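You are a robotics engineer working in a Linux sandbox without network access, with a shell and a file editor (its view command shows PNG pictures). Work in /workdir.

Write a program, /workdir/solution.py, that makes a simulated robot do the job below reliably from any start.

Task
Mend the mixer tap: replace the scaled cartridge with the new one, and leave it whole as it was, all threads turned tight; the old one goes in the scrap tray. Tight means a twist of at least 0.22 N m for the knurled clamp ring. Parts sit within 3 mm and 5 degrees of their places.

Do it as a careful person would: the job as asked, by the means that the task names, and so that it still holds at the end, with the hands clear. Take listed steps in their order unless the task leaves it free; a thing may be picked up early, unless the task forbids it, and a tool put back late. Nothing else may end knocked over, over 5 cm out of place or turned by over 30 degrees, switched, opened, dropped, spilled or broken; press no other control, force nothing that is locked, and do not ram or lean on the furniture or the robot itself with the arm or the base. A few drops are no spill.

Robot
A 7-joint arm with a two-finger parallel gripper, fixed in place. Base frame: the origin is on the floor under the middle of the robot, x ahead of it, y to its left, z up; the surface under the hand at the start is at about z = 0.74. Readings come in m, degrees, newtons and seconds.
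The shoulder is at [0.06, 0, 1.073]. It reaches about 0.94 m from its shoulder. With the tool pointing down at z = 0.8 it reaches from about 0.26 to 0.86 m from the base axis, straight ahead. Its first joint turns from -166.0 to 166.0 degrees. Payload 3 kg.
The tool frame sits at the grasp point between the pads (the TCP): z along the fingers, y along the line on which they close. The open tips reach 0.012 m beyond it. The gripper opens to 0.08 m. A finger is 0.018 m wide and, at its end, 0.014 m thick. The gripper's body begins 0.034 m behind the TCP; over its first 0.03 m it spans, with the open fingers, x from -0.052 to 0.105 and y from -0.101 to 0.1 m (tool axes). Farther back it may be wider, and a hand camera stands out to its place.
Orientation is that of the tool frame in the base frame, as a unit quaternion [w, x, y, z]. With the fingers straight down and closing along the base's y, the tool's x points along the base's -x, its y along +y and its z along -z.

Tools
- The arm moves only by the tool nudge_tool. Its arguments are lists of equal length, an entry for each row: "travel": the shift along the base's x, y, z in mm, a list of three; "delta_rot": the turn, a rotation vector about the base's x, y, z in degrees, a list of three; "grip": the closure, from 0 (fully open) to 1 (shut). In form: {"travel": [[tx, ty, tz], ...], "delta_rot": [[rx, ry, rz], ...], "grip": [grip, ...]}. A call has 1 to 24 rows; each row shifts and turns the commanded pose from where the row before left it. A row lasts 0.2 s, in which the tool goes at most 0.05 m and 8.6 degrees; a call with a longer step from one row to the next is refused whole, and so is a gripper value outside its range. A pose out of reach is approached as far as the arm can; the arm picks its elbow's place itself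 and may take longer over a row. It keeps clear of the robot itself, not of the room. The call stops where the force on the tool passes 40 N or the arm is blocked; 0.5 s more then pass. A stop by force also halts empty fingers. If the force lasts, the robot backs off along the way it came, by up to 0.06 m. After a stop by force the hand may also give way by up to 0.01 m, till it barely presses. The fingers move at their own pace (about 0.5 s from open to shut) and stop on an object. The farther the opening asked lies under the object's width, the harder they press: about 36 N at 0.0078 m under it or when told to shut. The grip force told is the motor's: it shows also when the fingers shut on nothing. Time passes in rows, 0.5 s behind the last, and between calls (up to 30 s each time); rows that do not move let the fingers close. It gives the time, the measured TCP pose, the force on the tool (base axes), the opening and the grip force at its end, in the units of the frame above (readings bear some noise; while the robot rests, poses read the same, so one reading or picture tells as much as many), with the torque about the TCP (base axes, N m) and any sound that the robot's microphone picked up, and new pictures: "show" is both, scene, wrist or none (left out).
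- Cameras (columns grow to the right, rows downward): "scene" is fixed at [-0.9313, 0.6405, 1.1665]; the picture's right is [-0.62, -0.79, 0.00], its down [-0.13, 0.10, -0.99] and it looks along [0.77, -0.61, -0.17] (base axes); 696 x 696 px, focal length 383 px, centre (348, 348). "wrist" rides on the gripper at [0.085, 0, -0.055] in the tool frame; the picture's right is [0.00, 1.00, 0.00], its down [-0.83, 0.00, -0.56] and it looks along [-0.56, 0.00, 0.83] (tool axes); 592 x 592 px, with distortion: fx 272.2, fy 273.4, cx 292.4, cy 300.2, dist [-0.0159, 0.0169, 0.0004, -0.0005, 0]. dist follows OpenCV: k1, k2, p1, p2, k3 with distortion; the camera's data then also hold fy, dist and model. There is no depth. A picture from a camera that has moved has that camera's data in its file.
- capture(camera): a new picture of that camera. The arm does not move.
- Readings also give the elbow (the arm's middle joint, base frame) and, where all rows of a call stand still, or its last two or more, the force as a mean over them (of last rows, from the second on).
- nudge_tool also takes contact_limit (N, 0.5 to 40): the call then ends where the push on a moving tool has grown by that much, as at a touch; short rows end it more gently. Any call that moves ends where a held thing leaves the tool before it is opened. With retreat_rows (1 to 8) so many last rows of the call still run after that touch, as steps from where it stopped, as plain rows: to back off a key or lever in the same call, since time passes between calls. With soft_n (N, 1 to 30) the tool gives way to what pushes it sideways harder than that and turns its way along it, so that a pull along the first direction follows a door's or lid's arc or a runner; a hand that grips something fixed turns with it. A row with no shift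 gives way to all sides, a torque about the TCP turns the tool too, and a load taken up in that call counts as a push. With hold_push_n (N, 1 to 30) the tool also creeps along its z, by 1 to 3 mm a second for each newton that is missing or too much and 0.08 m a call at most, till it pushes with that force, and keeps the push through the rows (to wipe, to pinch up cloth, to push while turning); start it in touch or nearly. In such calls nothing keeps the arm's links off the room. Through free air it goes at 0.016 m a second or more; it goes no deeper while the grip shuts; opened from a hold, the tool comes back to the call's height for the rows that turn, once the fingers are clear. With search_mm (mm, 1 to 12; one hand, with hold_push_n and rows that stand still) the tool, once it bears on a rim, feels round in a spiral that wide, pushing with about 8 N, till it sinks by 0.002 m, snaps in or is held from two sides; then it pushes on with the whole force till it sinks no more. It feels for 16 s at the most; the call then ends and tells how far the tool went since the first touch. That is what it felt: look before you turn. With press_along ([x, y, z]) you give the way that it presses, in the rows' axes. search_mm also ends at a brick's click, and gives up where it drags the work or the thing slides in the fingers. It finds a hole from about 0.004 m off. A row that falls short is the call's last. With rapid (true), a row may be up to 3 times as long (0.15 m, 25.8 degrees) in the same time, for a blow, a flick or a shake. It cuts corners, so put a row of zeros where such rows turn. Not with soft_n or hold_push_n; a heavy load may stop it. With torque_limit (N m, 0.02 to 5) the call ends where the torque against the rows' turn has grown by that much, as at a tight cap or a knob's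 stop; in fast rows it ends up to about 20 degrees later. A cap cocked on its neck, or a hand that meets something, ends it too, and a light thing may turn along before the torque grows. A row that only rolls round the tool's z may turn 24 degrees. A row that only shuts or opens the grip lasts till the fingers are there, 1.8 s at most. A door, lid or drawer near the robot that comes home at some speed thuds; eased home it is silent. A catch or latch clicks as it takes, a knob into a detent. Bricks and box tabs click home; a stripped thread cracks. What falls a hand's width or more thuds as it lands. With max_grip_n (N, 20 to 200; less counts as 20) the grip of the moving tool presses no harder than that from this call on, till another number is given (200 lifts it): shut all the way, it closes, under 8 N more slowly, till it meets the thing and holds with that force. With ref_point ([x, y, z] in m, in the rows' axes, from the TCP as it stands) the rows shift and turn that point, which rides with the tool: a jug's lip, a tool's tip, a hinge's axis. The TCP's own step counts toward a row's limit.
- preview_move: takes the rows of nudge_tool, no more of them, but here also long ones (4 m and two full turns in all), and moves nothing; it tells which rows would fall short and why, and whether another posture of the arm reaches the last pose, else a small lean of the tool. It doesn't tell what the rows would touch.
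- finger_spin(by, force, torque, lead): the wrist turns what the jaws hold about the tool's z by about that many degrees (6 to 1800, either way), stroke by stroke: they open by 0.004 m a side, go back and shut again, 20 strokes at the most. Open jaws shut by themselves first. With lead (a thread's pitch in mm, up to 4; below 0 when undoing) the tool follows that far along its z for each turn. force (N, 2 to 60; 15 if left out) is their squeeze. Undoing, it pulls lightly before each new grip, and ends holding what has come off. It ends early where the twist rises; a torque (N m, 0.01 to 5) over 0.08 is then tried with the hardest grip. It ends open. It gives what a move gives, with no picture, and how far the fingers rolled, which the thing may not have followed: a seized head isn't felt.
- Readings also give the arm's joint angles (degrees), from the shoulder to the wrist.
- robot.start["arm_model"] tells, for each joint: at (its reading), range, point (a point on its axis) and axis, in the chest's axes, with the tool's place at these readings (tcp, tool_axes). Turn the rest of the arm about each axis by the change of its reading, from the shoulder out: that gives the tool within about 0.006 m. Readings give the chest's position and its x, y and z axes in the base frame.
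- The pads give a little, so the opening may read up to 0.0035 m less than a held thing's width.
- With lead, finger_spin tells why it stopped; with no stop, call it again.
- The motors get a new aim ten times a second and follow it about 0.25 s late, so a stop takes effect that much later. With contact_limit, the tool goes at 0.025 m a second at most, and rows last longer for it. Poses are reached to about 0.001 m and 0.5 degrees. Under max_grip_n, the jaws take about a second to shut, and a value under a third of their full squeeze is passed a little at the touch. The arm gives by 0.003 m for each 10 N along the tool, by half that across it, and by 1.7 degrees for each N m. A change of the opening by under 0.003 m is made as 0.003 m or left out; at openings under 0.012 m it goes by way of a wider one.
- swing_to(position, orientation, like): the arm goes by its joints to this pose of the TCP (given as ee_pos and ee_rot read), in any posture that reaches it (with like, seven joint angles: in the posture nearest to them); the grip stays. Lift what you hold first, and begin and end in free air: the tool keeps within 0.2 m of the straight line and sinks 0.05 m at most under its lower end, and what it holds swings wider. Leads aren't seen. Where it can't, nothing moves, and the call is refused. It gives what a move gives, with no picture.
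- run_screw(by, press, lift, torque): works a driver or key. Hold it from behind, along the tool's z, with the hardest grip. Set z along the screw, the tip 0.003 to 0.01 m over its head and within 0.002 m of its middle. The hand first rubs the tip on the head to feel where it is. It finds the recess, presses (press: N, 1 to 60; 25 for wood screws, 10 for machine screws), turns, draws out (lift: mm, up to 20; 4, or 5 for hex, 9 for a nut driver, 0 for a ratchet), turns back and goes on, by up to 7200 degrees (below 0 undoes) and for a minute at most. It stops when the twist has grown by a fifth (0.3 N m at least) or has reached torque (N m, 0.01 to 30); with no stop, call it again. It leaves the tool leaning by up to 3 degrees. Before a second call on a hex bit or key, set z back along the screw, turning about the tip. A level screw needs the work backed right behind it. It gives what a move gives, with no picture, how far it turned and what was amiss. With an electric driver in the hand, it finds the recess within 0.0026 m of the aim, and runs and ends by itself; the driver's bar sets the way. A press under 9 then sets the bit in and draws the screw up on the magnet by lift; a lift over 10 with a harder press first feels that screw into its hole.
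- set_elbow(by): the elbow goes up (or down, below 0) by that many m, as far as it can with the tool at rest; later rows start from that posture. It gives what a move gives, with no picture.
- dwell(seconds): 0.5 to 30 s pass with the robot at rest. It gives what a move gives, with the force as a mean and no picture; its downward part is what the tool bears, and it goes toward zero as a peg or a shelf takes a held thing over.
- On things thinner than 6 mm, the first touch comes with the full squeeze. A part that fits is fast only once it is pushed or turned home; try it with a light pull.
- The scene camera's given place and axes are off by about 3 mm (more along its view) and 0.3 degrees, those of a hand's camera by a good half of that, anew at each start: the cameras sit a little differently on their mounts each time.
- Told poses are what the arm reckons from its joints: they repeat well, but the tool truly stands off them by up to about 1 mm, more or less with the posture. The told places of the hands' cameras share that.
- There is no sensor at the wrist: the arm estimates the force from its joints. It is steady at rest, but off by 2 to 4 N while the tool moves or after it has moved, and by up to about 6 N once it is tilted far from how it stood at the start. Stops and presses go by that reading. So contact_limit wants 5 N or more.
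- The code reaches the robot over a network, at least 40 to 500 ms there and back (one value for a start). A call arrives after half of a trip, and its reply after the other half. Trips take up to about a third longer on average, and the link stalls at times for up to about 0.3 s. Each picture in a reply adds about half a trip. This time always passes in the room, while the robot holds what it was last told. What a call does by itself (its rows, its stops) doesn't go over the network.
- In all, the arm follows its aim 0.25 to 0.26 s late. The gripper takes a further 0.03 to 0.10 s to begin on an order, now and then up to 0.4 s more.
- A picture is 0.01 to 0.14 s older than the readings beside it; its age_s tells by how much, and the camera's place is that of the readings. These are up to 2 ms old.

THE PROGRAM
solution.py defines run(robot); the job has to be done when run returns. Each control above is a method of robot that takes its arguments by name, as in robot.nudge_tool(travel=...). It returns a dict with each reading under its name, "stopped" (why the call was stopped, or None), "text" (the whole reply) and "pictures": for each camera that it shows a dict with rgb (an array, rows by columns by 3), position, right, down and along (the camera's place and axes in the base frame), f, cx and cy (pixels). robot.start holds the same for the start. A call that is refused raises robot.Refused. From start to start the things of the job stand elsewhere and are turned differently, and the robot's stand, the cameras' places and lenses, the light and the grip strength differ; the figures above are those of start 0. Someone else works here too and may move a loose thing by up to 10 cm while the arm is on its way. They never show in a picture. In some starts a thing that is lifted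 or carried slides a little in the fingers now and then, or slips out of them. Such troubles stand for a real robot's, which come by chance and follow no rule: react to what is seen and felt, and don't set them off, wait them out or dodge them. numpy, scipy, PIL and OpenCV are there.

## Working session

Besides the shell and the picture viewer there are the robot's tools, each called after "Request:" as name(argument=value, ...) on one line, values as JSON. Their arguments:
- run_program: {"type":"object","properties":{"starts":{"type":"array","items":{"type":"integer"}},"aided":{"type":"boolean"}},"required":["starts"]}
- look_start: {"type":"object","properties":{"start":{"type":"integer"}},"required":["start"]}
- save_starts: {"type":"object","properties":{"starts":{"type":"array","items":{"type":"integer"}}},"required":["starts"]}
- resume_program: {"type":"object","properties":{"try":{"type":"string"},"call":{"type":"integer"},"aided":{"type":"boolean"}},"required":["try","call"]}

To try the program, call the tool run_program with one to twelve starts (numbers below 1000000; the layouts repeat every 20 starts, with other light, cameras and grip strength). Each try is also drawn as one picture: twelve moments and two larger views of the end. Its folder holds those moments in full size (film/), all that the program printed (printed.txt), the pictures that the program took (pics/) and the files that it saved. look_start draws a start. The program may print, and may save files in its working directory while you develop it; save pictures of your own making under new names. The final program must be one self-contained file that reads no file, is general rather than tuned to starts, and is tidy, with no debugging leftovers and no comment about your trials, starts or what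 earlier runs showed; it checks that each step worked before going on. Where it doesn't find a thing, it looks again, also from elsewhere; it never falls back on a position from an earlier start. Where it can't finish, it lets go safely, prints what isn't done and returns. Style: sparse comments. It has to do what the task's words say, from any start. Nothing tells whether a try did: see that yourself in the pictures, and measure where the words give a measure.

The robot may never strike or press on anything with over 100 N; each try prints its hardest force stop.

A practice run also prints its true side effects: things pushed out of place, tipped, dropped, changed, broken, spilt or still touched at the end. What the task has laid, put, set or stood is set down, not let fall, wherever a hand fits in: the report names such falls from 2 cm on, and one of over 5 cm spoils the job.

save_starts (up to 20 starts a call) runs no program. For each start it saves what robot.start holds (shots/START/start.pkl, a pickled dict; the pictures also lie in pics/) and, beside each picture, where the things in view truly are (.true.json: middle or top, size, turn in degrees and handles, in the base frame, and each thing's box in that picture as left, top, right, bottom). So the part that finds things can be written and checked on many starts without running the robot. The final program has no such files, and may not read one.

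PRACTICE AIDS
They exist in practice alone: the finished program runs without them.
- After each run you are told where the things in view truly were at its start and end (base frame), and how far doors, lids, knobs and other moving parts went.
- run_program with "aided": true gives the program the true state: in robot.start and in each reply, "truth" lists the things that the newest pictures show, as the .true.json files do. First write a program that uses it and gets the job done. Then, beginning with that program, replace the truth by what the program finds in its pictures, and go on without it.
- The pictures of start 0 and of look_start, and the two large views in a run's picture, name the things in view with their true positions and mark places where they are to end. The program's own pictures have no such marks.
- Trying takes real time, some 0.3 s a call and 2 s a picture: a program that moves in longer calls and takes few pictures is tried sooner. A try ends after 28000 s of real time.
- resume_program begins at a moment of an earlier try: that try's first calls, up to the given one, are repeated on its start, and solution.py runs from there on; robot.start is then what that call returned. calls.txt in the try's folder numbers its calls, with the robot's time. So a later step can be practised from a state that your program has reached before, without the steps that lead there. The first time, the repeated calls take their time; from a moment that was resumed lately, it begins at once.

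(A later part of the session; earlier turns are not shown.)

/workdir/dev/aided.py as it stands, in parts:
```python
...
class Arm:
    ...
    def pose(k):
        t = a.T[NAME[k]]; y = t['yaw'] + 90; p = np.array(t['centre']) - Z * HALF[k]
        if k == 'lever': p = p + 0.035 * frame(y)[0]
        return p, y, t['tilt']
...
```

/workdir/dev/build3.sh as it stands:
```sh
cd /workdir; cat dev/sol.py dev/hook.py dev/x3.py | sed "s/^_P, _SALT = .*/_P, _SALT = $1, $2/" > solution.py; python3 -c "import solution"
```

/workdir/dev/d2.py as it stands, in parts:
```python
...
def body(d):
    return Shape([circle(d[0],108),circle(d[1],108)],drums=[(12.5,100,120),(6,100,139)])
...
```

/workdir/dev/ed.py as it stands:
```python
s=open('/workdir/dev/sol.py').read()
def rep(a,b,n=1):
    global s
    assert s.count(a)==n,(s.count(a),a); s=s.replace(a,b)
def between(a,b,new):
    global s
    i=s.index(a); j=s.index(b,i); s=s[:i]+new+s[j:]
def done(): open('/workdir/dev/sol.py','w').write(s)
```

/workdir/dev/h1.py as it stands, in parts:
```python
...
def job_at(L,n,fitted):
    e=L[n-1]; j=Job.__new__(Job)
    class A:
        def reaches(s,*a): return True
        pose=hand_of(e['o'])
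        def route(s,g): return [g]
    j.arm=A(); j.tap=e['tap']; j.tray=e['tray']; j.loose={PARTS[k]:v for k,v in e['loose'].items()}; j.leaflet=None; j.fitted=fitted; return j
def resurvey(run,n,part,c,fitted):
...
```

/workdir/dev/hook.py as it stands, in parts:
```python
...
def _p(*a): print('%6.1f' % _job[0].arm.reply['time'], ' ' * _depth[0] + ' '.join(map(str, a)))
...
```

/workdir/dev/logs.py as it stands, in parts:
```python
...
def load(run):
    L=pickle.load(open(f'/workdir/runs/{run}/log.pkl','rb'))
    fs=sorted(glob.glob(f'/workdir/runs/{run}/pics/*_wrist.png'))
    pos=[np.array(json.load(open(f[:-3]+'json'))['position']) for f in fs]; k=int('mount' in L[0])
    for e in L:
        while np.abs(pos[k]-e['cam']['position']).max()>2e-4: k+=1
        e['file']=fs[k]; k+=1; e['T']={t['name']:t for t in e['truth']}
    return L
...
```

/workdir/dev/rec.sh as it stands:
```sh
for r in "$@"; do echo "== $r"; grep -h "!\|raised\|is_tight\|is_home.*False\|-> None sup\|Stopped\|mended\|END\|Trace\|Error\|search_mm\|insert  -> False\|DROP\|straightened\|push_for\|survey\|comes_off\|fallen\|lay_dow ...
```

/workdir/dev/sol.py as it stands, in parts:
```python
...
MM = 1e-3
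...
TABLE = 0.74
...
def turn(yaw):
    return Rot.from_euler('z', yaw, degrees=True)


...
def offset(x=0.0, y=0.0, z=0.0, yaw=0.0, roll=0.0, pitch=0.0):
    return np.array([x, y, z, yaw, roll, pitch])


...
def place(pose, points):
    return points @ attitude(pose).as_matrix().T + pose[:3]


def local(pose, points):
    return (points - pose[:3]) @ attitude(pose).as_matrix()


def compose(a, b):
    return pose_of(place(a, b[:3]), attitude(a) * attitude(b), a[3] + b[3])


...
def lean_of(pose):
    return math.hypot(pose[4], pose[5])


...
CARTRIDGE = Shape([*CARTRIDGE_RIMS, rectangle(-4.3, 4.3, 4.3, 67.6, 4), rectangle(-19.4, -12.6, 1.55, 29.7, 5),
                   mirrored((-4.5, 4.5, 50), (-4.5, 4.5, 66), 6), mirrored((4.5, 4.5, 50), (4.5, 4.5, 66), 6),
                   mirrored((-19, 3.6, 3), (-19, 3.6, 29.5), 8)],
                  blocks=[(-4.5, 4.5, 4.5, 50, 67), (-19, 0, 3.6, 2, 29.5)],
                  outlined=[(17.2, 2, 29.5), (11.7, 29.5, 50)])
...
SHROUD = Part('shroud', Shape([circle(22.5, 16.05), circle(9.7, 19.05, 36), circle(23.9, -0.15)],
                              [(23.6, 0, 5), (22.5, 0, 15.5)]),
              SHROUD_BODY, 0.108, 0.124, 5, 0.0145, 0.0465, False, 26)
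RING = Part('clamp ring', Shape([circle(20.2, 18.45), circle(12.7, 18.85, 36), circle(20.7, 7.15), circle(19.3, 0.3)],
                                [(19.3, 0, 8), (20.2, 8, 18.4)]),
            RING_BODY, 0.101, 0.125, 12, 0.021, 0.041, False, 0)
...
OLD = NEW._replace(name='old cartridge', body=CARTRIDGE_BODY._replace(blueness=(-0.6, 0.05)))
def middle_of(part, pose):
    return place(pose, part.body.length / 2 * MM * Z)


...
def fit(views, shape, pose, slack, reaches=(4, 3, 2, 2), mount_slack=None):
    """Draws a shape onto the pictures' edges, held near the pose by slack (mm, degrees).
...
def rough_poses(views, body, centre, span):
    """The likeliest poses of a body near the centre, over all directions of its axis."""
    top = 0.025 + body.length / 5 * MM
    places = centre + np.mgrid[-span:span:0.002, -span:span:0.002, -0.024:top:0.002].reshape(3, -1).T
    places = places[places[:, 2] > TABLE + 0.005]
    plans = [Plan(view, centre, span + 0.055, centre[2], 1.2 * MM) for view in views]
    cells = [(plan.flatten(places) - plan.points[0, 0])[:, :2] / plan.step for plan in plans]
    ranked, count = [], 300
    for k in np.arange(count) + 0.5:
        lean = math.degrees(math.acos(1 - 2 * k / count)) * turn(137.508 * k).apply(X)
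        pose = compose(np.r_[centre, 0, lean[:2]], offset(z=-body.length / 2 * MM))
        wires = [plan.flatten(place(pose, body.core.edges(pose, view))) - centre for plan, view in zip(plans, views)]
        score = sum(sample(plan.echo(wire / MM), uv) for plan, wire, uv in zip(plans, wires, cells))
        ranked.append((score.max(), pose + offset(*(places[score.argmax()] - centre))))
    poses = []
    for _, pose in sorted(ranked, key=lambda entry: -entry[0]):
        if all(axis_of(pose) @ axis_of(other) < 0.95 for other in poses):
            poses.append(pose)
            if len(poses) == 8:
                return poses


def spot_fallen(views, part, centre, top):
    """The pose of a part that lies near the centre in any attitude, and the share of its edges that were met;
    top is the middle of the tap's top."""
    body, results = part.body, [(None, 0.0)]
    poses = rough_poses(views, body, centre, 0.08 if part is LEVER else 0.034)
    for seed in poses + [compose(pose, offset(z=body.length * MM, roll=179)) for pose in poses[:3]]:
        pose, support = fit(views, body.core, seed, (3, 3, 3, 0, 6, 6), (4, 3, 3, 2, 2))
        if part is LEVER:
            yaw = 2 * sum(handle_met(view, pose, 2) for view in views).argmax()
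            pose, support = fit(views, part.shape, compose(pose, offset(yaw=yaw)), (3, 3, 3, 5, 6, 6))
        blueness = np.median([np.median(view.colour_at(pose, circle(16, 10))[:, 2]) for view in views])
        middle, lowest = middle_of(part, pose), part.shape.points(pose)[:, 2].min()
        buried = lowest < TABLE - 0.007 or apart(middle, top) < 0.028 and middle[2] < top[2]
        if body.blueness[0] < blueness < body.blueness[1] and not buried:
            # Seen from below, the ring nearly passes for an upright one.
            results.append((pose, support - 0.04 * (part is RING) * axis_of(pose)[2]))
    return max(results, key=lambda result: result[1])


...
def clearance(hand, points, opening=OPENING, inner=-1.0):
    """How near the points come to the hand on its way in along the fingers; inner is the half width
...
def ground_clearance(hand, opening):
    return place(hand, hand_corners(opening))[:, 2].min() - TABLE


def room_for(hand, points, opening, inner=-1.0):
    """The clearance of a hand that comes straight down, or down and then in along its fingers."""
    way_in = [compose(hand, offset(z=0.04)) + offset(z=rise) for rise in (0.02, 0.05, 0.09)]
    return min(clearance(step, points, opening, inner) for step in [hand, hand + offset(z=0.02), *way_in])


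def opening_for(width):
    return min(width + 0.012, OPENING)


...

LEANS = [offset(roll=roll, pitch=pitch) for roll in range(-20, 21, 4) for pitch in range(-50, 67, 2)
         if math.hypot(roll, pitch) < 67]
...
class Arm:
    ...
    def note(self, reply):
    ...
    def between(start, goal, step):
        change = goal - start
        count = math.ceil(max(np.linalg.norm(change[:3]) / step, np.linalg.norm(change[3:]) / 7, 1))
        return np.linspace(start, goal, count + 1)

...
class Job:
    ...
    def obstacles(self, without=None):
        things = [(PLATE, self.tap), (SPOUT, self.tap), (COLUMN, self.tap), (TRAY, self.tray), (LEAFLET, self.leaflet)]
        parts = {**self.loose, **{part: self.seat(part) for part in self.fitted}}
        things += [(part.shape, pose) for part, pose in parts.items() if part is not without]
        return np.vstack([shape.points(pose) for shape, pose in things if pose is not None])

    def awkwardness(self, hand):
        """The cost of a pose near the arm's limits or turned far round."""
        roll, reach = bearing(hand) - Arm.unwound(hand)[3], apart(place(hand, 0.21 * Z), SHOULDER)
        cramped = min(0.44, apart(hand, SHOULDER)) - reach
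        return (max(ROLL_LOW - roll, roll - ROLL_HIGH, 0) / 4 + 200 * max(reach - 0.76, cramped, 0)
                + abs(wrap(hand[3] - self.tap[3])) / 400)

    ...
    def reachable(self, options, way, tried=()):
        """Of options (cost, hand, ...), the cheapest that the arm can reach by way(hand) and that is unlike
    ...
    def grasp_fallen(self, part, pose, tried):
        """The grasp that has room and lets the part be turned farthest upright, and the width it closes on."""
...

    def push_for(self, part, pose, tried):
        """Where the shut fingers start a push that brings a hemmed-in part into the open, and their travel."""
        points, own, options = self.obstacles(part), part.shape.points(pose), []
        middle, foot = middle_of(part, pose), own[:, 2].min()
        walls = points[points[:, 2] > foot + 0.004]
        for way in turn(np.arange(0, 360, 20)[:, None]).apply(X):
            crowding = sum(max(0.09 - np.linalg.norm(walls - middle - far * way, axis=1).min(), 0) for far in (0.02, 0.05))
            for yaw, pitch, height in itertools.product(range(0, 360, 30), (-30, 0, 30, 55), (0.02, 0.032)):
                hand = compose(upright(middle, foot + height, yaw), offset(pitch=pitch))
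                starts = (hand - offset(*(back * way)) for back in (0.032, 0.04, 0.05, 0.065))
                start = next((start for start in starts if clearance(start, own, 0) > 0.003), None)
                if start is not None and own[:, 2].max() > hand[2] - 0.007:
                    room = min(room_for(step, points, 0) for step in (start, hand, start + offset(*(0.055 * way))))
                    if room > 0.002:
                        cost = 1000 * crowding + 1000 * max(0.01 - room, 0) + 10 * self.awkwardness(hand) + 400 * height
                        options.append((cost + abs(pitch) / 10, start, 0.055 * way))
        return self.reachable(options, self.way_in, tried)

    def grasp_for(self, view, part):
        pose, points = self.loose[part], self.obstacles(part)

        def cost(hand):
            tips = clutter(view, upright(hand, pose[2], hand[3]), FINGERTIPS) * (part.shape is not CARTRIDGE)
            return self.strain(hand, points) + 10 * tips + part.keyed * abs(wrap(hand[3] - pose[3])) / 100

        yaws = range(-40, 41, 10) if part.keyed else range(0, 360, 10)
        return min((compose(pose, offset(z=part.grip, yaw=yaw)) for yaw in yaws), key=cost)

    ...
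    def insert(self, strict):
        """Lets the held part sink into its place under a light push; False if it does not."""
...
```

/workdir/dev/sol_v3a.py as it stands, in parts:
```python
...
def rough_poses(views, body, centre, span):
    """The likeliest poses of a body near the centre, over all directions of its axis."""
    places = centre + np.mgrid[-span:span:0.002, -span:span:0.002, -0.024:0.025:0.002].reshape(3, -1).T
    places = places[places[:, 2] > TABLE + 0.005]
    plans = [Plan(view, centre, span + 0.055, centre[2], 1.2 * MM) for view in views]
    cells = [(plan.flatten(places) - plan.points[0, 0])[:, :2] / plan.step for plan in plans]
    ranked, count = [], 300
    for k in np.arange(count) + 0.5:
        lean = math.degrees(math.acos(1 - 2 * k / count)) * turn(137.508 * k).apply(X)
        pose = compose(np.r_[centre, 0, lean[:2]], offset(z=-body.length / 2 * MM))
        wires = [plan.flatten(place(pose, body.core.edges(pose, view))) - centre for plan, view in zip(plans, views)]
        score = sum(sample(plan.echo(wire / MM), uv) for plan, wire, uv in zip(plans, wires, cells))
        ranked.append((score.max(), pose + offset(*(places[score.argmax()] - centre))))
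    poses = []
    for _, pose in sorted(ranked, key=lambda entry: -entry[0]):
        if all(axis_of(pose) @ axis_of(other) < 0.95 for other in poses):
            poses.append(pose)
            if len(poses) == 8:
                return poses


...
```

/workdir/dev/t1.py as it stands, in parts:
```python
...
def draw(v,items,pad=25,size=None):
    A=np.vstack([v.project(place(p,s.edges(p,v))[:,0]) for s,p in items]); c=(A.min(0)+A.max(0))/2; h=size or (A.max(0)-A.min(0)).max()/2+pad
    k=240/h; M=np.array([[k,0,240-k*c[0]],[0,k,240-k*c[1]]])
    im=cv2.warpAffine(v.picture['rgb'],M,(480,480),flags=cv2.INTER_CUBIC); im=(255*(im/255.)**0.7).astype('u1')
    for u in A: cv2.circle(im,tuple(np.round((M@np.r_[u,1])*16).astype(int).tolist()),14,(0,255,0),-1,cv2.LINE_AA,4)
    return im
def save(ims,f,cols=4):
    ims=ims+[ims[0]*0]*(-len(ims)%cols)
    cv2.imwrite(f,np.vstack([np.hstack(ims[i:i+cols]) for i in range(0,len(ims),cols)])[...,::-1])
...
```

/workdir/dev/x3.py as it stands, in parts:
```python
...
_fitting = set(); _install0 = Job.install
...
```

View /tmp/a.png

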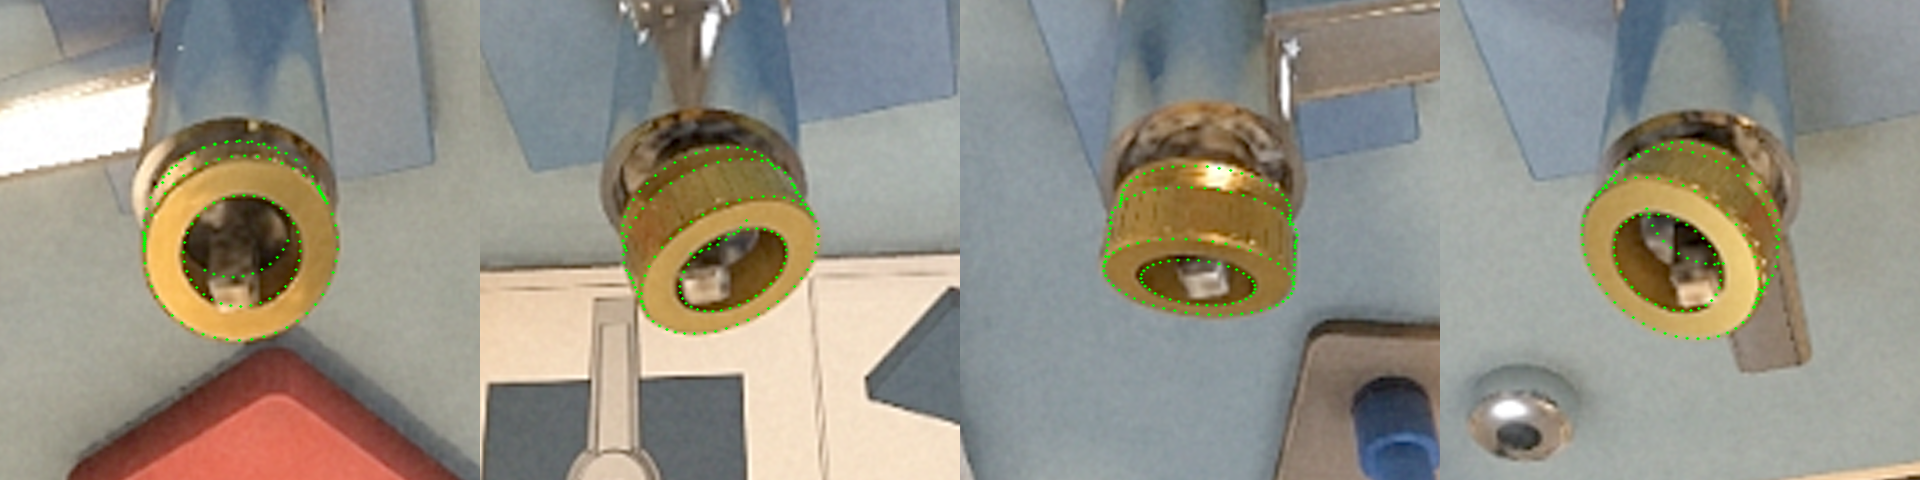

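```bash
cd /workdir; cat > dev/h2.py <<'EOF'
from h1 import *
j,q,v=resurvey('025_start24',44,OLD,[-5,-60,15],[])
t=compose(j.tap,offset(-0.011,-0.065,0.0155))
r=fit(v,OLD.body.core,t,(3,3,3,0,6,6),(4,3,3,2,2)); print(r[1],lean_of(r[0]),local(j.tap,middle_of(OLD,r[0]))*1000)
centre=place(j.tap,np.array([-5,-60,15])*MM)
for p in rough_poses(v,OLD.body,centre,0.034): print(np.round(local(j.tap,middle_of(OLD,p))*1000),round(lean_of(p)))
save([draw(x,[(OLD.body.core,q)],40) for x in v]+[draw(x,[(OLD.body.core,r[0])],40) for x in v],'/tmp/a.png')
EOF
OMP_NUM_THREADS=1 python3 dev/h2.py
```

```text
025_start24 old cartridge (array([ -8., -66.,  33.]), 163) sup 0.41 6s
0.6451519232843107 0.31612058977956214 [-11.43 -66.84  49.95]
[-11. -68.  15.] 175
[ -5. -64.  35.] 158
[-15. -64.  13.] 166
[ -7. -66.  31.] 8
[-17. -72.  21.] 163
[ -9. -68.  11.] 156
[-13. -70.  37.] 16
[ -7. -66.  33.] 23
```

View /tmp/a.png

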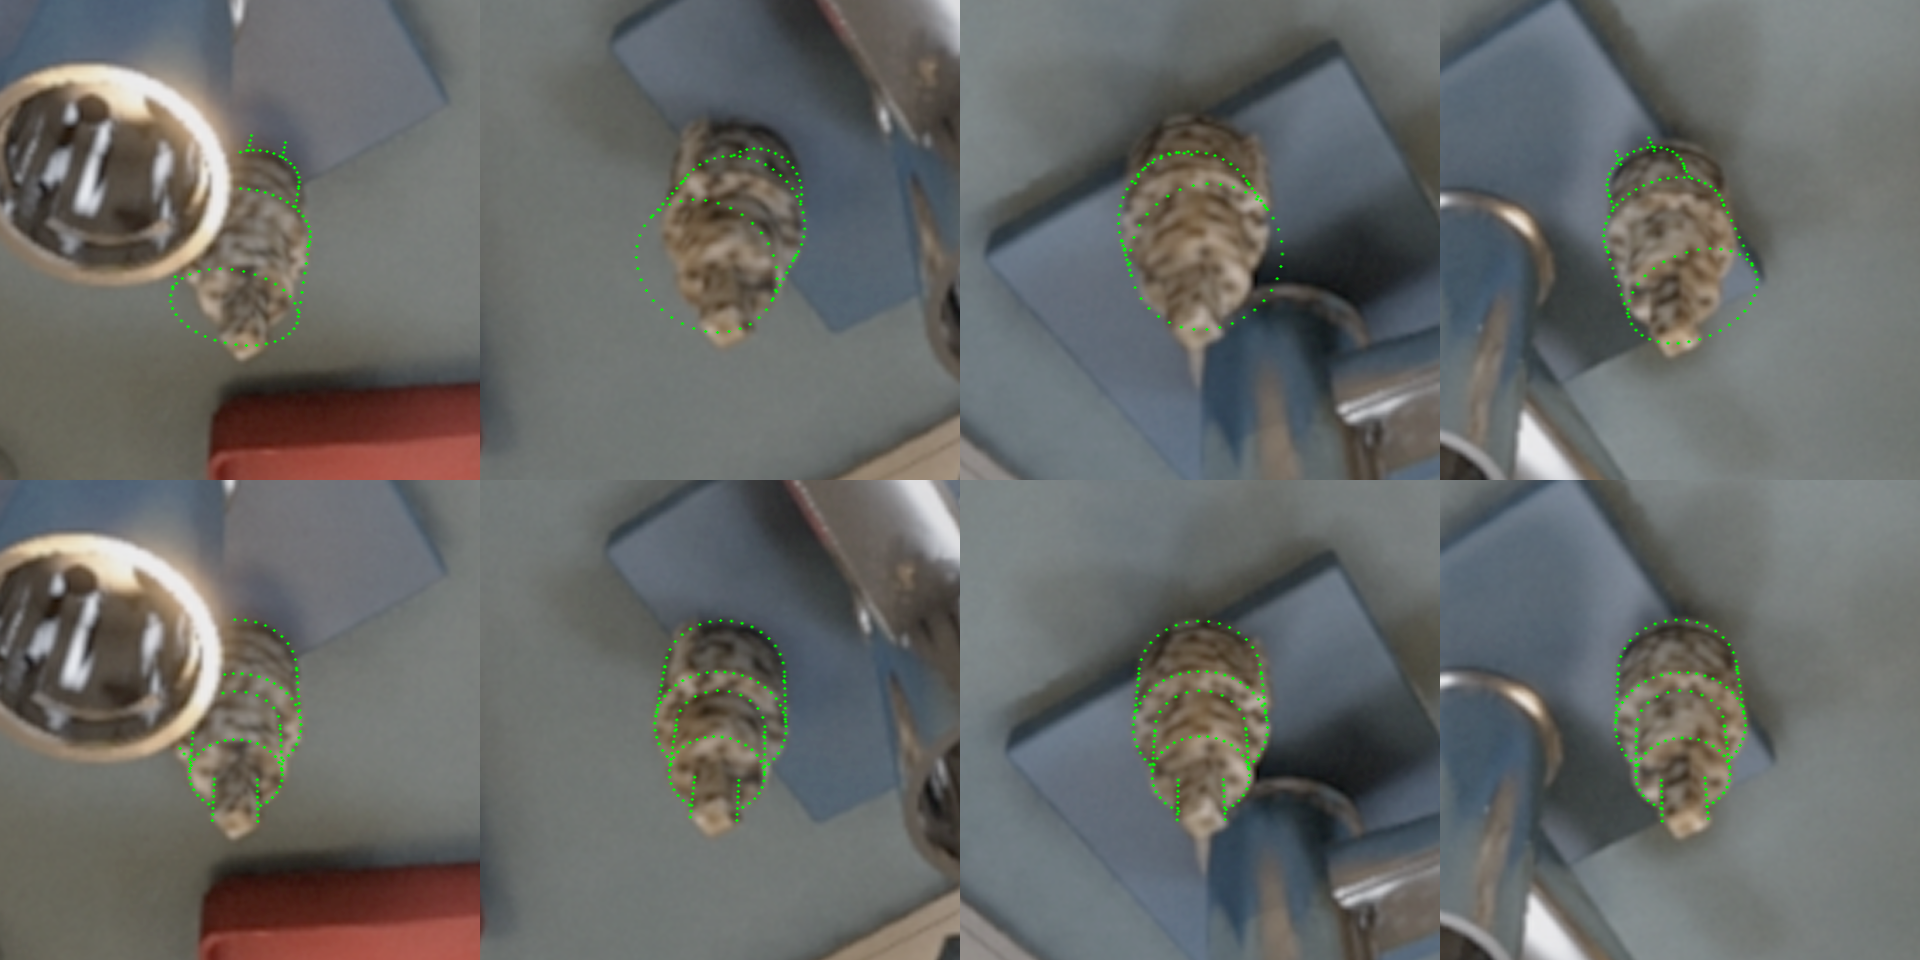

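```bash
cd /workdir; cat > /tmp/e.py <<'EOF'
import sys; sys.path.insert(0,'dev')
from ed import *
rep("""    top = 0.025 + body.length / 5 * MM
    places = centre + np.mgrid[-span:span:0.002, -span:span:0.002, -0.024:top:0.002].reshape(3, -1).T
""","""    places = centre + np.mgrid[-span:span:0.002, -span:span:0.002, -0.024:0.025:0.002].reshape(3, -1).T
""")
rep("""    for seed in poses + [compose(pose, offset(z=body.length * MM, roll=179)) for pose in poses[:3]]:
""","""    poses += [compose(pose, offset(z=body.length * MM, roll=179)) for pose in poses[:3]]
    if part.shape is CARTRIDGE:
        poses += rough_poses(views, body, centre + 0.027 * Z, 0.034)
    for seed in poses:
""")
done()
EOF
python3 /tmp/e.py; OMP_NUM_THREADS=1 python3 dev/h2.py | head -1
cat > dev/x4.py <<'EOF'

# drops parts on purpose, somewhere along their real way
_P, _SALT = 0.5, 0
_rng = [None]; _seen = set(); _count = [None]; _fitting = set()
_carry0 = Job.carry
def _carry(self, part, held):
    if _rng[0] is None: _rng[0] = np.random.default_rng(_SALT + int(abs(self.arm.robot.start['ee_pos'][1]) * 1e5))
    rng = _rng[0]; key = part.name, part.name in _fitting
    _count[0] = None
    if key not in _seen and rng.random() < _P:
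        _count[0] = float(rng.uniform(0.12, 0.42) if key[1] else rng.uniform(0.0, 0.3))
    _seen.add(key)
    return _carry0(self, part, held)
Job.carry = _carry
_rows0 = Arm.rows
def _rows(self, travel, turns, **options):
    j = _job[0]
    if j and j.part is not None and _count[0] is not None and not options:
        d = np.cumsum(np.linalg.norm(np.array(travel), axis=1))
        if d[-1] > _count[0]:
            k = int(np.argmax(d > _count[0])); n = min(k + 3, len(d), 24); _count[0] = None; k = min(k, n - 1)
            self.grip = 0.0
            self.note(self.robot.nudge_tool(travel=(np.array(travel[:n]) / MM).tolist(), delta_rot=np.array(turns[:n]).tolist(), grip=[1.0] * k + [0.0] * (n - k)))
            _p('DROP', j.part.name, np.round(local(j.tap, self.pose[:3]) * 1000)); raise Lost
        _count[0] -= d[-1]
    return _rows0(self, travel, turns, **options)
Arm.rows = _rows
_install0 = Job.install
def _install(self, part):
    _fitting.add(part.name); return _install0(self, part)
Job.install = _install
_retrieve0 = Job.retrieve
def _retrieve(self, part):
    _count[0] = None; return _retrieve0(self, part)
Job.retrieve = _retrieve
EOF
sed 's/x3.py/x4.py/' dev/build3.sh > dev/build4.sh; sh dev/build4.sh 0.65 3
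```

```text
025_start24 old cartridge (array([-11., -67.,  50.]), 0) sup 0.65 11s
```

Request:
run_program(starts=[0,1,5,9,12,22,23,24,28,31,33,34], aided=true)

```text
start 0: the program ran to its end; ended at 776 s after 414 calls; force stops 0; side effects: none; picture: runs/026_start0/film.png
truly, at the start (base frame, m): new cartridge middle [0.387, 0.384, 0.774], turned 45.0 degrees; mixer shroud middle [0.652, 0.32, 0.858], turned -45.0 degrees; mixer lever middle [0.627, 0.295, 0.883], turned -45.0 degrees; spare parts tray middle [0.479, 0.482, 0.745], turned -42.0 degrees
truly, at the end (base frame, m): mixer shroud middle [0.652, 0.319, 0.858], turned -42.0 degrees; mixer lever middle [0.627, 0.295, 0.883], turned -45.0 degrees; scaled cartridge middle [0.785, 0.095, 0.778], turned -84.0 degrees; scrap tray top [0.807, 0.099, 0.744], turned -54.0 degrees; mixer tap body middle [0.633, 0.301, 0.794], turned -45.0 degrees; mixer tap leaflet middle [0.782, 0.511, 0.873], turned -61.0 degrees; spare parts tray middle [0.479, 0.482, 0.745], turned -42.0 degrees; scrap tray middle [0.807, 0.099, 0.755], turned -54.0 degrees

start 1: the program ran to its end; ended at 952 s after 533 calls; force stops 0; side effects: none; picture: runs/026_start1/film.png
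truly, at the start (base frame, m): new cartridge middle [0.057, 0.608, 0.778], turned -30.0 degrees; mixer shroud middle [0.285, 0.687, 0.858], turned 0.0 degrees; mixer lever middle [0.285, 0.652, 0.883], turned 0.0 degrees; scrap tray top [0.506, 0.678, 0.744], turned -25.0 degrees
truly, at the end (base frame, m): mixer shroud middle [0.285, 0.687, 0.858], turned 21.0 degrees; mixer lever middle [0.285, 0.652, 0.883], turned 0.0 degrees; scaled cartridge middle [0.496, 0.656, 0.778], turned -34.0 degrees; scrap tray top [0.507, 0.678, 0.744], turned -25.0 degrees; mixer tap body middle [0.285, 0.66, 0.794], turned 0.0 degrees; mixer tap leaflet middle [0.248, 0.914, 0.873], turned 8.0 degrees; scrap tray middle [0.507, 0.678, 0.755], turned -25.0 degrees; spare parts tray middle [0.024, 0.606, 0.745], turned -11.0 degrees

start 5: the program ran to its end; ended at 307 s after 130 calls; force stops 0; side effects: none; picture: runs/026_start5/film.png
truly, at the start (base frame, m): new cartridge middle [0.363, -0.316, 0.778], turned 166.0 degrees; mixer shroud middle [0.213, -0.617, 0.858], turned -135.0 degrees; mixer lever middle [0.189, -0.592, 0.883], turned -135.0 degrees; scrap tray top [0.004, -0.722, 0.744], turned -110.0 degrees; mixer tap body middle [0.195, -0.598, 0.794], turned -135.0 degrees
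truly, at the end (base frame, m): new cartridge middle [0.363, -0.316, 0.778], turned 166.0 degrees; knurled clamp ring middle [0.213, -0.617, 0.85], turned -135.0 degrees; mixer shroud middle [0.13, -0.564, 0.749], turned 34.0 degrees; mixer lever middle [0.172, -0.396, 0.755], turned -95.0 degrees; scaled cartridge middle [0.213, -0.616, 0.845], turned -135.0 degrees; scrap tray top [0.004, -0.722, 0.744], turned -110.0 degrees; mixer tap body middle [0.195, -0.598, 0.794], turned -135.0 degrees; scrap tray middle [0.004, -0.722, 0.755], turned -110.0 degrees; spare parts tray middle [0.326, -0.345, 0.745], turned -159.0 degrees

start 9: the program ran to its end; ended at 1207 s after 562 calls; force stops 0; side effects: none; picture: runs/026_start9/film.png
truly, at the start (base frame, m): new cartridge middle [0.434, 0.371, 0.774], turned -65.0 degrees; mixer shroud middle [0.758, 0.214, 0.858], turned -45.0 degrees; mixer lever middle [0.733, 0.189, 0.883], turned -45.0 degrees; scrap tray top [0.937, 0.015, 0.744], turned -42.0 degrees
truly, at the end (base frame, m): mixer shroud middle [0.758, 0.214, 0.858], turned -89.0 degrees; mixer lever middle [0.733, 0.189, 0.883], turned -45.0 degrees; scaled cartridge middle [0.916, 0.015, 0.778], turned -146.0 degrees; scrap tray top [0.939, 0.014, 0.744], turned -43.0 degrees; mixer tap body middle [0.739, 0.195, 0.794], turned -45.0 degrees; mixer tap leaflet middle [0.954, 0.329, 0.873], turned -55.0 degrees; spare parts tray middle [0.548, 0.312, 0.745], turned -30.0 degrees; scrap tray middle [0.939, 0.014, 0.755], turned -43.0 degrees

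start 12: the program ran to its end; ended at 1526 s after 660 calls; force stops 0; side effects: none; picture: runs/026_start12/film.png
truly, at the start (base frame, m): new cartridge middle [0.506, 0.415, 0.778], turned 136.0 degrees; mixer shroud middle [0.723, 0.249, 0.858], turned -45.0 degrees; mixer lever middle [0.698, 0.224, 0.883], turned -45.0 degrees; scrap tray top [0.871, 0.081, 0.744], turned -29.0 degrees; spare parts tray middle [0.537, 0.425, 0.745], turned -25.0 degrees; mixer tap body middle [0.704, 0.23, 0.794], turned -45.0 degrees
truly, at the end (base frame, m): mixer shroud middle [0.723, 0.249, 0.858], turned -11.0 degrees; mixer lever middle [0.698, 0.224, 0.883], turned -45.0 degrees; scaled cartridge middle [0.846, 0.078, 0.778], turned -6.0 degrees; scrap tray top [0.871, 0.081, 0.744], turned -29.0 degrees; mixer tap body middle [0.704, 0.23, 0.794], turned -45.0 degrees; mixer tap leaflet middle [0.889, 0.393, 0.873], turned -44.0 degrees; scrap tray middle [0.871, 0.081, 0.755], turned -29.0 degrees; spare parts tray middle [0.539, 0.43, 0.745], turned -25.0 degrees

start 22: the program ran to its end; ended at 206 s after 85 calls; force stops 0; side effects: none; picture: runs/026_start22/film.png
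truly, at the start (base frame, m): new cartridge middle [0.434, 0.491, 0.778], turned -156.0 degrees; mixer shroud middle [0.617, 0.355, 0.858], turned -45.0 degrees; mixer lever middle [0.592, 0.33, 0.883], turned -45.0 degrees; scrap tray top [0.777, 0.141, 0.744], turned -14.0 degrees
truly, at the end (base frame, m): new cartridge middle [0.434, 0.491, 0.778], turned -156.0 degrees; knurled clamp ring middle [0.617, 0.355, 0.85], turned -45.0 degrees; mixer shroud middle [0.536, 0.339, 0.762], turned -40.0 degrees; mixer lever middle [0.543, 0.17, 0.755], turned -96.0 degrees; scaled cartridge middle [0.616, 0.354, 0.845], turned -45.0 degrees; scrap tray top [0.777, 0.141, 0.744], turned -14.0 degrees; mixer tap body middle [0.598, 0.336, 0.794], turned -45.0 degrees; spare parts tray middle [0.407, 0.497, 0.745], turned -64.0 degrees; scrap tray middle [0.777, 0.141, 0.755], turned -14.0 degrees

start 23: the program ran to its end; ended at 1042 s after 509 calls; force stops 0; side effects: none; picture: runs/026_start23/film.png
truly, at the start (base frame, m): new cartridge middle [0.435, 0.377, 0.778], turned 116.0 degrees; mixer shroud middle [0.652, 0.249, 0.858], turned -45.0 degrees; mixer lever middle [0.627, 0.224, 0.883], turned -45.0 degrees; scrap tray top [0.8, 0.04, 0.744], turned -21.0 degrees; spare parts tray middle [0.422, 0.347, 0.745], turned -70.0 degrees
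truly, at the end (base frame, m): knurled clamp ring middle [0.652, 0.249, 0.85], turned 165.0 degrees; mixer shroud middle [0.05, 0.168, 0.07], turned 8.0 degrees; mixer lever middle [0.578, 0.064, 0.755], turned -96.0 degrees; scaled cartridge middle [0.775, 0.035, 0.778], turned -61.0 degrees; mixer tap body middle [0.634, 0.23, 0.794], turned -45.0 degrees; scrap tray middle [0.801, 0.04, 0.755], turned -21.0 degrees

start 24: the program ran to its end; ended at 1122 s after 546 calls; force stops 0; side effects: none; picture: runs/026_start24/film.png
truly, at the start (base frame, m): new cartridge middle [0.025, 0.396, 0.774], turned 131.0 degrees; mixer shroud middle [0.335, 0.537, 0.858], turned 0.0 degrees; mixer lever middle [0.335, 0.502, 0.883], turned 0.0 degrees; scrap tray top [0.582, 0.482, 0.744], turned -28.0 degrees; spare parts tray middle [0.073, 0.506, 0.745], turned 17.0 degrees; mixer tap body middle [0.335, 0.51, 0.794], turned 0.0 degrees
truly, at the end (base frame, m): mixer shroud middle [0.335, 0.537, 0.858], turned -10.0 degrees; mixer lever middle [0.335, 0.502, 0.883], turned -1.0 degrees; scaled cartridge middle [0.567, 0.467, 0.778], turned -47.0 degrees; scrap tray top [0.582, 0.482, 0.744], turned -28.0 degrees; mixer tap body middle [0.335, 0.511, 0.794], turned 0.0 degrees; mixer tap leaflet middle [0.39, 0.749, 0.873], turned 6.0 degrees; scrap tray middle [0.582, 0.482, 0.755], turned -28.0 degrees; spare parts tray middle [0.073, 0.506, 0.745], turned 17.0 degrees

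start 28: the program ran to its end; ended at 1523 s after 666 calls; force stops 0; side effects: none; picture: runs/026_start28/film.png
truly, at the start (base frame, m): new cartridge middle [0.419, 0.322, 0.778], turned -156.0 degrees; mixer shroud middle [0.652, 0.178, 0.858], turned -45.0 degrees; mixer lever middle [0.627, 0.153, 0.883], turned -45.0 degrees; scrap tray top [0.786, -0.058, 0.744], turned -21.0 degrees; spare parts tray middle [0.458, 0.344, 0.745], turned -35.0 degrees; mixer tap body middle [0.633, 0.159, 0.794], turned -45.0 degrees
truly, at the end (base frame, m): mixer shroud middle [0.652, 0.178, 0.858], turned -54.0 degrees; mixer lever middle [0.627, 0.153, 0.883], turned -45.0 degrees; scaled cartridge middle [0.758, -0.055, 0.778], turned -165.0 degrees; scrap tray top [0.786, -0.058, 0.744], turned -21.0 degrees; mixer tap body middle [0.633, 0.16, 0.794], turned -45.0 degrees; mixer tap leaflet middle [0.818, 0.342, 0.873], turned -36.0 degrees; spare parts tray middle [0.461, 0.346, 0.745], turned -36.0 degrees; scrap tray middle [0.786, -0.058, 0.755], turned -21.0 degrees

start 31: the program ran to its end; ended at 950 s after 490 calls; force stops 0; side effects: none; picture: runs/026_start31/film.png
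truly, at the start (base frame, m): new cartridge middle [0.445, 0.293, 0.778], turned -40.0 degrees; mixer shroud middle [0.652, 0.178, 0.858], turned -45.0 degrees; mixer lever middle [0.627, 0.153, 0.883], turned -45.0 degrees; scrap tray top [0.81, -0.054, 0.744], turned -18.0 degrees; spare parts tray middle [0.424, 0.26, 0.745], turned -53.0 degrees; yellow pyjama top middle [0.367, 0.656, 0.775], its own corners (two of the hem, then the upper outer ends) [[0.315, 0.606, 0.742], [0.355, 0.648, 0.741], [0.459, 0.621, 0.744], [0.278, 0.655, 0.741]], the middle of its top edge [0.451, 0.712, 0.742], 19% lying open
truly, at the end (base frame, m): mixer shroud middle [0.652, 0.178, 0.858], turned -48.0 degrees; mixer lever middle [0.627, 0.153, 0.883], turned -45.0 degrees; scaled cartridge middle [0.786, -0.055, 0.778], turned -95.0 degrees; scrap tray top [0.81, -0.054, 0.744], turned -18.0 degrees; mixer tap body middle [0.633, 0.159, 0.794], turned -45.0 degrees; mixer tap leaflet middle [0.797, 0.345, 0.873], turned -48.0 degrees; spare parts tray middle [0.421, 0.258, 0.745], turned -52.0 degrees; scrap tray middle [0.81, -0.054, 0.755], turned -18.0 degrees

start 33: the program ran to its end; ended at 906 s after 469 calls; force stops 0; side effects: none; picture: runs/026_start33/film.png
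truly, at the start (base frame, m): new cartridge middle [0.323, 0.461, 0.774], turned -16.0 degrees; mixer shroud middle [0.617, 0.284, 0.858], turned -45.0 degrees; mixer lever middle [0.592, 0.26, 0.883], turned -45.0 degrees; scrap tray top [0.749, 0.091, 0.744], turned -34.0 degrees; spare parts tray middle [0.368, 0.375, 0.745], turned -41.0 degrees
truly, at the end (base frame, m): mixer shroud middle [0.617, 0.284, 0.858], turned -45.0 degrees; mixer lever middle [0.592, 0.259, 0.883], turned -45.0 degrees; scaled cartridge middle [0.724, 0.087, 0.778], turned 2.0 degrees; scrap tray top [0.749, 0.091, 0.744], turned -34.0 degrees; mixer tap body middle [0.598, 0.265, 0.794], turned -45.0 degrees; mixer tap leaflet middle [0.793, 0.429, 0.873], turned -56.0 degrees; scrap tray middle [0.749, 0.091, 0.755], turned -34.0 degrees; spare parts tray middle [0.391, 0.383, 0.745], turned -30.0 degrees

start 34: the program ran to its end; ended at 1250 s after 630 calls; force stops 0; side effects: none; picture: runs/026_start34/film.png
truly, at the start (base frame, m): new cartridge middle [0.495, 0.338, 0.778], turned 48.0 degrees; mixer shroud middle [0.687, 0.214, 0.858], turned -45.0 degrees; mixer lever middle [0.663, 0.189, 0.883], turned -45.0 degrees; scrap tray top [0.816, -0.016, 0.744], turned -12.0 degrees; mixer tap body middle [0.669, 0.195, 0.794], turned -45.0 degrees; spare parts tray middle [0.504, 0.384, 0.745], turned -54.0 degrees
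truly, at the end (base frame, m): mixer shroud middle [0.687, 0.213, 0.858], turned 2.0 degrees; mixer lever middle [0.663, 0.189, 0.883], turned -45.0 degrees; scaled cartridge middle [0.791, -0.017, 0.778], turned -91.0 degrees; scrap tray top [0.817, -0.016, 0.744], turned -12.0 degrees; mixer tap body middle [0.669, 0.195, 0.794], turned -45.0 degrees; mixer tap leaflet middle [0.888, 0.351, 0.873], turned -27.0 degrees; spare parts tray middle [0.504, 0.384, 0.745], turned -54.0 degrees; scrap tray middle [0.817, -0.016, 0.755], turned -12.0 degrees
```

```bash
cd /workdir; sh dev/rec.sh 026_start5 026_start22 | cut -c1-200; sh dev/rec.sh 026_start23 | tail -30 | cut -c1-200; grep -c "DROP\|left the tool" runs/026*/printed.txt
```

```text
== 026_start5
  58.2   DROP lever [-40.  27. 175.]
  58.2   set_down raised Lost() w 0.08
  58.2  park raised Lost() w 0.08
  65.0  on_tap lever -> None sup 0.22 #16 tap [213.8 -617.2 740.1 y315.1 0.0 0.0]
  88.1   survey lever at [-100  105   15] -> [-69 131  12] lean 1 sup 0.72 #22 TRUE [-98 109  15] tilt 0
 112.8    grasp_fallen lever [257.4 -475.5 740.0 y352.6 0.0 -0.6] list0 -> ([257.4 -475.5 757.0 y367.6 -0.2 1.3] 0.0430) 
 126.8    measure_fallen  -> None [1.0 -0.5 -16.6 y345.3 -0.5 -1.5]sup 0.73 #24 lean 1 TRUE [-97 110  55] tilt 1
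 126.8    take_fallen lever [257.4 -475.5 757.0 y367.6 -0.2 1.3] 0.0430 -> None held [1.0 -0.5 -16.6 y345.3 -0.5 -1.5] #24
 133.7    measure_fallen  -> None [1.0 -0.8 -16.9 y345.3 -0.5 -1.9]sup 0.66 #25 lean 0 TRUE [-187  128   36] tilt 1
 137.2    ! stopped in row 8: the force on the tool changed by as much as was aske None  [207.0 -398.5 756.4 y9.5 -0.4 2.3] [3.5, 0.3, -0.4]
 137.2    lay_down view -> None J [-88.2, 24.3, 12.4, 146.3, -36.6, 12.4, -50.5] hand [207.0 -398.5 756.4 y9.5 -0.4 2.3] lean 2 F [3.5, 0.3, -0.4] part lean 1 low -0.6
 161.5   survey lever at [-159  150   11] -> [-159  149   12] lean 1 sup 0.73 #29 TRUE [-186  127   15] tilt 0
 197.8   DROP shroud [-114.  -27.  109.]
 197.8   set_down raised Lost() w 0.0796
 197.8  park raised Lost() w 0.0796
 207.2  on_tap shroud -> None sup 0.31 #34 tap [213.5 -617.2 740.1 y315.0 0.0 0.0]
 233.0   survey shroud at [-90 -55  15] -> [-77 -46  17] lean 154 sup 0.69 #40 TRUE [-78 -46  16] tilt 152
 244.7    grasp_fallen shroud [123.4 -592.0 765.3 y1.5 118.9 97.6] list0 -> None 
 244.7    push_for shroud [123.4 -592.0 765.3 y1.5 118.9 97.6] list0 -> ([117.4 -644.5 773.0 y210.0 15.0 -26.0] [0.00955065 0.05416443 0.        ]) 
 288.4   survey shroud at [-103  -10   17] -> [-96 -22  10] lean 178 sup 0.71 #45 TRUE [-97 -21   9] tilt 180
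 298.4    grasp_fallen shroud [129.6 -564.7 759.1 y-102.1 -8.0 178.2] list1 -> None 
 298.4    push_for shroud [129.6 -564.7 759.1 y-102.1 -8.0 178.2] list1 -> None 
 298.4  retrieve raised Failure('the shroud could not be stood up again') w 0.08
 298.4 remove raised Failure('the shroud could not be stood up again') w 0.08
Stopped: the shroud could not be stood up again. Not done: remove the shroud; remove the clamp ring; remove the old cartridge; fit the new cartridge; fit the clamp ring; fit the shroud; fit the lever.
END t=307 pics=46
== 026_start22
  67.9   DROP lever [-190. -125.   50.]
  67.9   set_down raised Lost() w 0.0799
  67.9  park raised Lost() w 0.0799
  77.8  on_tap lever -> None sup 0.21 #16 tap [616.5 355.0 740.5 y45.1 0.0 0.0]
 103.9   survey lever at [-155 -105   15] -> [-161 -106   12] lean 2 sup 0.76 #22 TRUE [-183  -79   15] tilt 0
 142.8   ! None thud  [505.1 332.1 853.3 y45.0 -0.4 -0.0] [1.1, 0.2, -1.4]
 142.8   DROP shroud [-95.  63. 113.]
 142.8   set_down raised Lost() w 0.0797
 142.8  park raised Lost() w 0.0797
 152.5  on_tap shroud -> None sup 0.30 #27 tap [616.4 355.2 740.5 y45.4 0.0 0.0]
 180.4   survey shroud at [-80  55  15] -> [-68  45  22] lean 36 sup 0.67 #33 TRUE [-68  46  22] tilt 36
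 194.2    grasp_fallen shroud [540.3 342.7 754.4 y-0.8 25.4 -25.6] list0 -> None 
 194.2    push_for shroud [540.3 342.7 754.4 y-0.8 25.4 -25.6] list0 -> None 
 194.2  retrieve raised Failure('the shroud could not be stood up again') w 0.0797
 194.2 remove raised Failure('the shroud could not be stood up again') w 0.0797
Stopped: the shroud could not be stood up again. Not done: remove the shroud; remove the clamp ring; remove the old cartridge; fit the new cartridge; fit the clamp ring; fit the shroud; fit the lever.
END t=206 pics=34
 573.3    measure_fallen  -> None [12.8 -0.6 -11.8 y-180.8 -1.2 -69.8]sup 0.67 #88 lean 14 TRUE [-211  140   54] tilt 14
 576.6    ! stopped in row 8: the force on the tool changed by as much as was aske None  [395.7 207.1 763.1 y125.9 -46.1 -31.2] [1.8, 1.4, 3.9]
 576.6    lay_down view -> None J [55.8, 29.3, -5.7, 138.8, -64.8, 57.3, -16.6] hand [395.7 207.1 763.1 y125.9 -46.1 -31.2] lean 56 F [1.8, 1.4, 3.9] part lean 14 low 3.7
 603.2   survey new cartridge at [-211  141   39] -> [-211  155   34] lean 0 sup 0.72 #92 TRUE [-210  154   34] tilt 0
 625.1   straightened [104.5, -11.7, -75.4, 144.1, -17.9, 40.4, -166.9] -> [30.3, -15.6, -0.2, 128.4, -0.2, 66.8, 0.0] 
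 673.8   press 10 4 search_mm=3 -> None F [2.6, 0.1, 9.7] [0.3 0.1 70.2 y1.3 -0.4 0.1]
 709.4   DROP clamp ring [  1.   1. 147.]
 709.4   align raised Lost() w 0.0799
 709.4  insert raised Lost() w 0.0799
 723.3   comes_off  -> True 
 801.4   is_tight  -> False [0.07, 0.02, 0.09, 0.02, 0.0, -0.01, 0.06, 0.11]
 812.3   ! stopped in row 14: the torque grew by the amount asked; the commanded  None  [651.7 247.8 861.8 y43.8 -0.2 -0.2] [0.4, -0.1, 0.5]
 818.4   is_tight  -> True [0.74, 0.52, 0.42, 0.26, 0.09, 0.7, 0.85, 0.59]
 840.6   DROP shroud [  0.  -0. 174.]
 840.6   align raised Lost() w 0.0799
 840.6  insert raised Lost() w 0.0799
 841.4  ! None thud  [652.1 247.7 913.5 y45.5 -0.4 0.3] [0.8, -0.2, 0.6]
 844.4  on_tap shroud -> None sup 0.36 #124 tap [652.3 247.7 740.2 y45.2 0.0 0.0]
 862.0   survey shroud at [-127   94    9] -> [-126  145   24] lean 139 sup 0.15 #128 TRUE [-481  371 -670] tilt 90
 894.3   survey shroud at [-275 -300   15] -> [-272 -270   30] lean 63 sup 0.25 #134 TRUE [-481  371 -670] tilt 90
 921.0   survey shroud at [  0   0 125] -> False sup 0.00 #138 TRUE [-481  371 -670] tilt 90
 950.0   survey shroud at [-275 -270   15] -> [-292 -267   35] lean 66 sup 0.28 #142 TRUE [-481  371 -670] tilt 90
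 976.7   survey shroud at [-275 -240   15] -> [-275 -200   23] lean 107 sup 0.25 #146 TRUE [-481  371 -670] tilt 90
1002.7   survey shroud at [-270  -30   15] -> [-295  -40   27] lean 106 sup 0.32 #150 TRUE [-481  371 -670] tilt 90
1017.6   straightened [97.9, -48.8, -89.8, 134.4, -57.9, 62.9, -140.2] -> [4.9, -15.3, 0.0, 128.1, -0.3, 67.2, 0.0] 
1033.8   survey shroud at [-295  -40   27] -> [-300  -21   28] lean 117 sup 0.36 #154 TRUE [-481  371 -670] tilt 90
1033.8  retrieve raised Failure('the shroud was not found') w 0.0799
1033.8 install raised Failure('the shroud was not found') w 0.0799
Stopped: the shroud was not found. Not done: fit the shroud; fit the lever.
END t=1042 pics=154
runs/026_start0/printed.txt:3
runs/026_start1/printed.txt:7
runs/026_start12/printed.txt:5
runs/026_start22/printed.txt:2
runs/026_start23/printed.txt:7
runs/026_start24/printed.txt:4
runs/026_start28/printed.txt:5
runs/026_start31/printed.txt:5
runs/026_start33/printed.txt:1
runs/026_start34/printed.txt:6
runs/026_start5/printed.txt:2
runs/026_start9/printed.txt:4
```

```bash
cd /workdir; cp dev/sol.py dev/sol_v3b.py; cat > /tmp/e.py <<'EOF'
import sys; sys.path.insert(0,'dev')
from ed import *
between("    def push_for(self, part, pose, tried):","    def grasp_for(self, view, part):",'''    def push_for(self, part, pose, tried):
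        """Where the shut fingers start a push that brings a hemmed-in part into the open, and their travel."""
        points, own, middle, options = self.obstacles(part), part.shape.points(pose), middle_of(part, pose), []
        foot, top = own[:, 2].min(), own[:, 2].max()
        low, tall = (cKDTree(points[points[:, 2] > min(foot + rise, TABLE + 0.1), :2]) for rise in (0.004, 0.03))
        for way in turn(np.arange(0, 360, 15)[:, None]).apply(X):
            crowding = {}
            for far in (0.055, 0.04, 0.028, 0.018):
                near, nearest = (tree.query((middle + (far - 0.005) * way)[:2])[0] for tree in (tall, low))
                if nearest > min(low.query(middle[:2])[0], 0.025):
                    crowding[far] = max(0.1 - near, 0) + max(0.05 - nearest, 0) + (0.055 - far) / 10
            for hand in pushers(middle, [z for z in (foot + 0.003, foot + 0.01, TABLE + 0.0175) if foot < z < top - 0.005]):
                starts = (hand - offset(*(back * way)) for back in np.arange(0.026, 0.07, 0.004))
                start = next((start for start in starts if crowding and clearance(start, own, 0) > 0.003), None)
                if start is None or clearance(start, points, 0) < 0.002 or ground_clearance(start, 0) < 0.002:
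                    continue
                for far in crowding:
                    end = start + offset(*(far * way))
                    if min(clearance(step, points, 0) for step in (end, (start + end) / 2)) > 0.002:
                        room = min(room_for(step, points, 0) for step in (start, end))
                        cost = 1000 * crowding[far] + 2000 * max(0.008 - room, 0) + 10 * self.awkwardness(hand)
                        options += [(cost + lean_of(hand) / 10, start, far * way)] * bool(room > 0.002)
                        break
        return self.reachable(options, self.way_in, tried)

''')
rep('''LEANS = [offset(''','''def pushers(spot, heights):
    """Poses of the shut hand with its lowest edge over the spot, at these heights."""
    for yaw, pitch, z in itertools.product(range(0, 360, 15), (-42, -25, 0, 25, 42, 56), heights):
        hand = compose(offset(yaw=yaw), offset(pitch=pitch))
        edge = place(hand, np.array([0.009 * np.sign(pitch), 0, -0.0125]))
        yield hand + offset(spot[0], spot[1], z) - offset(*edge)


LEANS = [offset(''')
done()
EOF
python3 /tmp/e.py
cat > dev/h3.py <<'EOF'
from h1 import *
def sim(j,part,pose,txt):
    t0=time.time(); ok=False
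    for step in range(5):
        g=j.grasp_fallen(part,pose,[])
        if g is not None:
            txt+=' | GRASP lean %.0f room %.0f'%(lean_of(g[0]),1000*room_for(g[0],j.obstacles(part),opening_for(g[1]),g[1]/2)); ok=True; break
        g=j.push_for(part,pose,[])
        if g is None: txt+=' | STUCK'; break
        d=g[1]*(1-0.005/np.linalg.norm(g[1]))
        txt+=' | push %s lean %.0f'%(np.round(turn(-j.tap[3]).apply(d)*1000)[:2],lean_of(g[0])); pose=pose+offset(*d)
        m=local(j.tap,middle_of(part,pose))
        if lean_of(pose)<60 or lean_of(pose)>120:
            on=-0.058<m[0]<0.055 and abs(m[1])<0.075; near=max(-0.058-m[0],m[0]-0.055,abs(m[1])-0.075)
            if on or near>0.022:
                inv=lean_of(pose)>90; pose=compose(j.tap,offset(m[0],m[1],0.015*on+inv*part.body.length*MM,roll=179.9*inv))
    print(txt,'%.0fs'%(time.time()-t0),flush=True); return ok
if __name__=='__main__':
    if sys.argv[1]=='a':
        j=job_at(load('026_start5'),40,[OLD,RING]); j.loose.pop(SHROUD,None)
        sim(j,SHROUD,np.array([.1234,-.592,.7653,1.5,118.9,97.6]),'5a'); sim(j,SHROUD,np.array([.1296,-.5647,.7591,-102.1,-8,178.2]),'5b')
    else:
        j=job_at(load('026_start22'),33,[OLD,RING]); j.loose.pop(SHROUD,None)
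        sim(j,SHROUD,np.array([.5403,.3427,.7544,-0.8,25.4,-25.6]),'22')
EOF
(OMP_NUM_THREADS=1 python3 dev/h3.py a & OMP_NUM_THREADS=1 python3 dev/h3.py b; wait)
```

```text
5a | push [-11.   7.] lean 25 | STUCK 18s
22 | push [-9. -9.] lean 25 | STUCK 20s
5b | push [ 6. 22.] lean 25 | push [13. -0.] lean 42 | STUCK 30s
```

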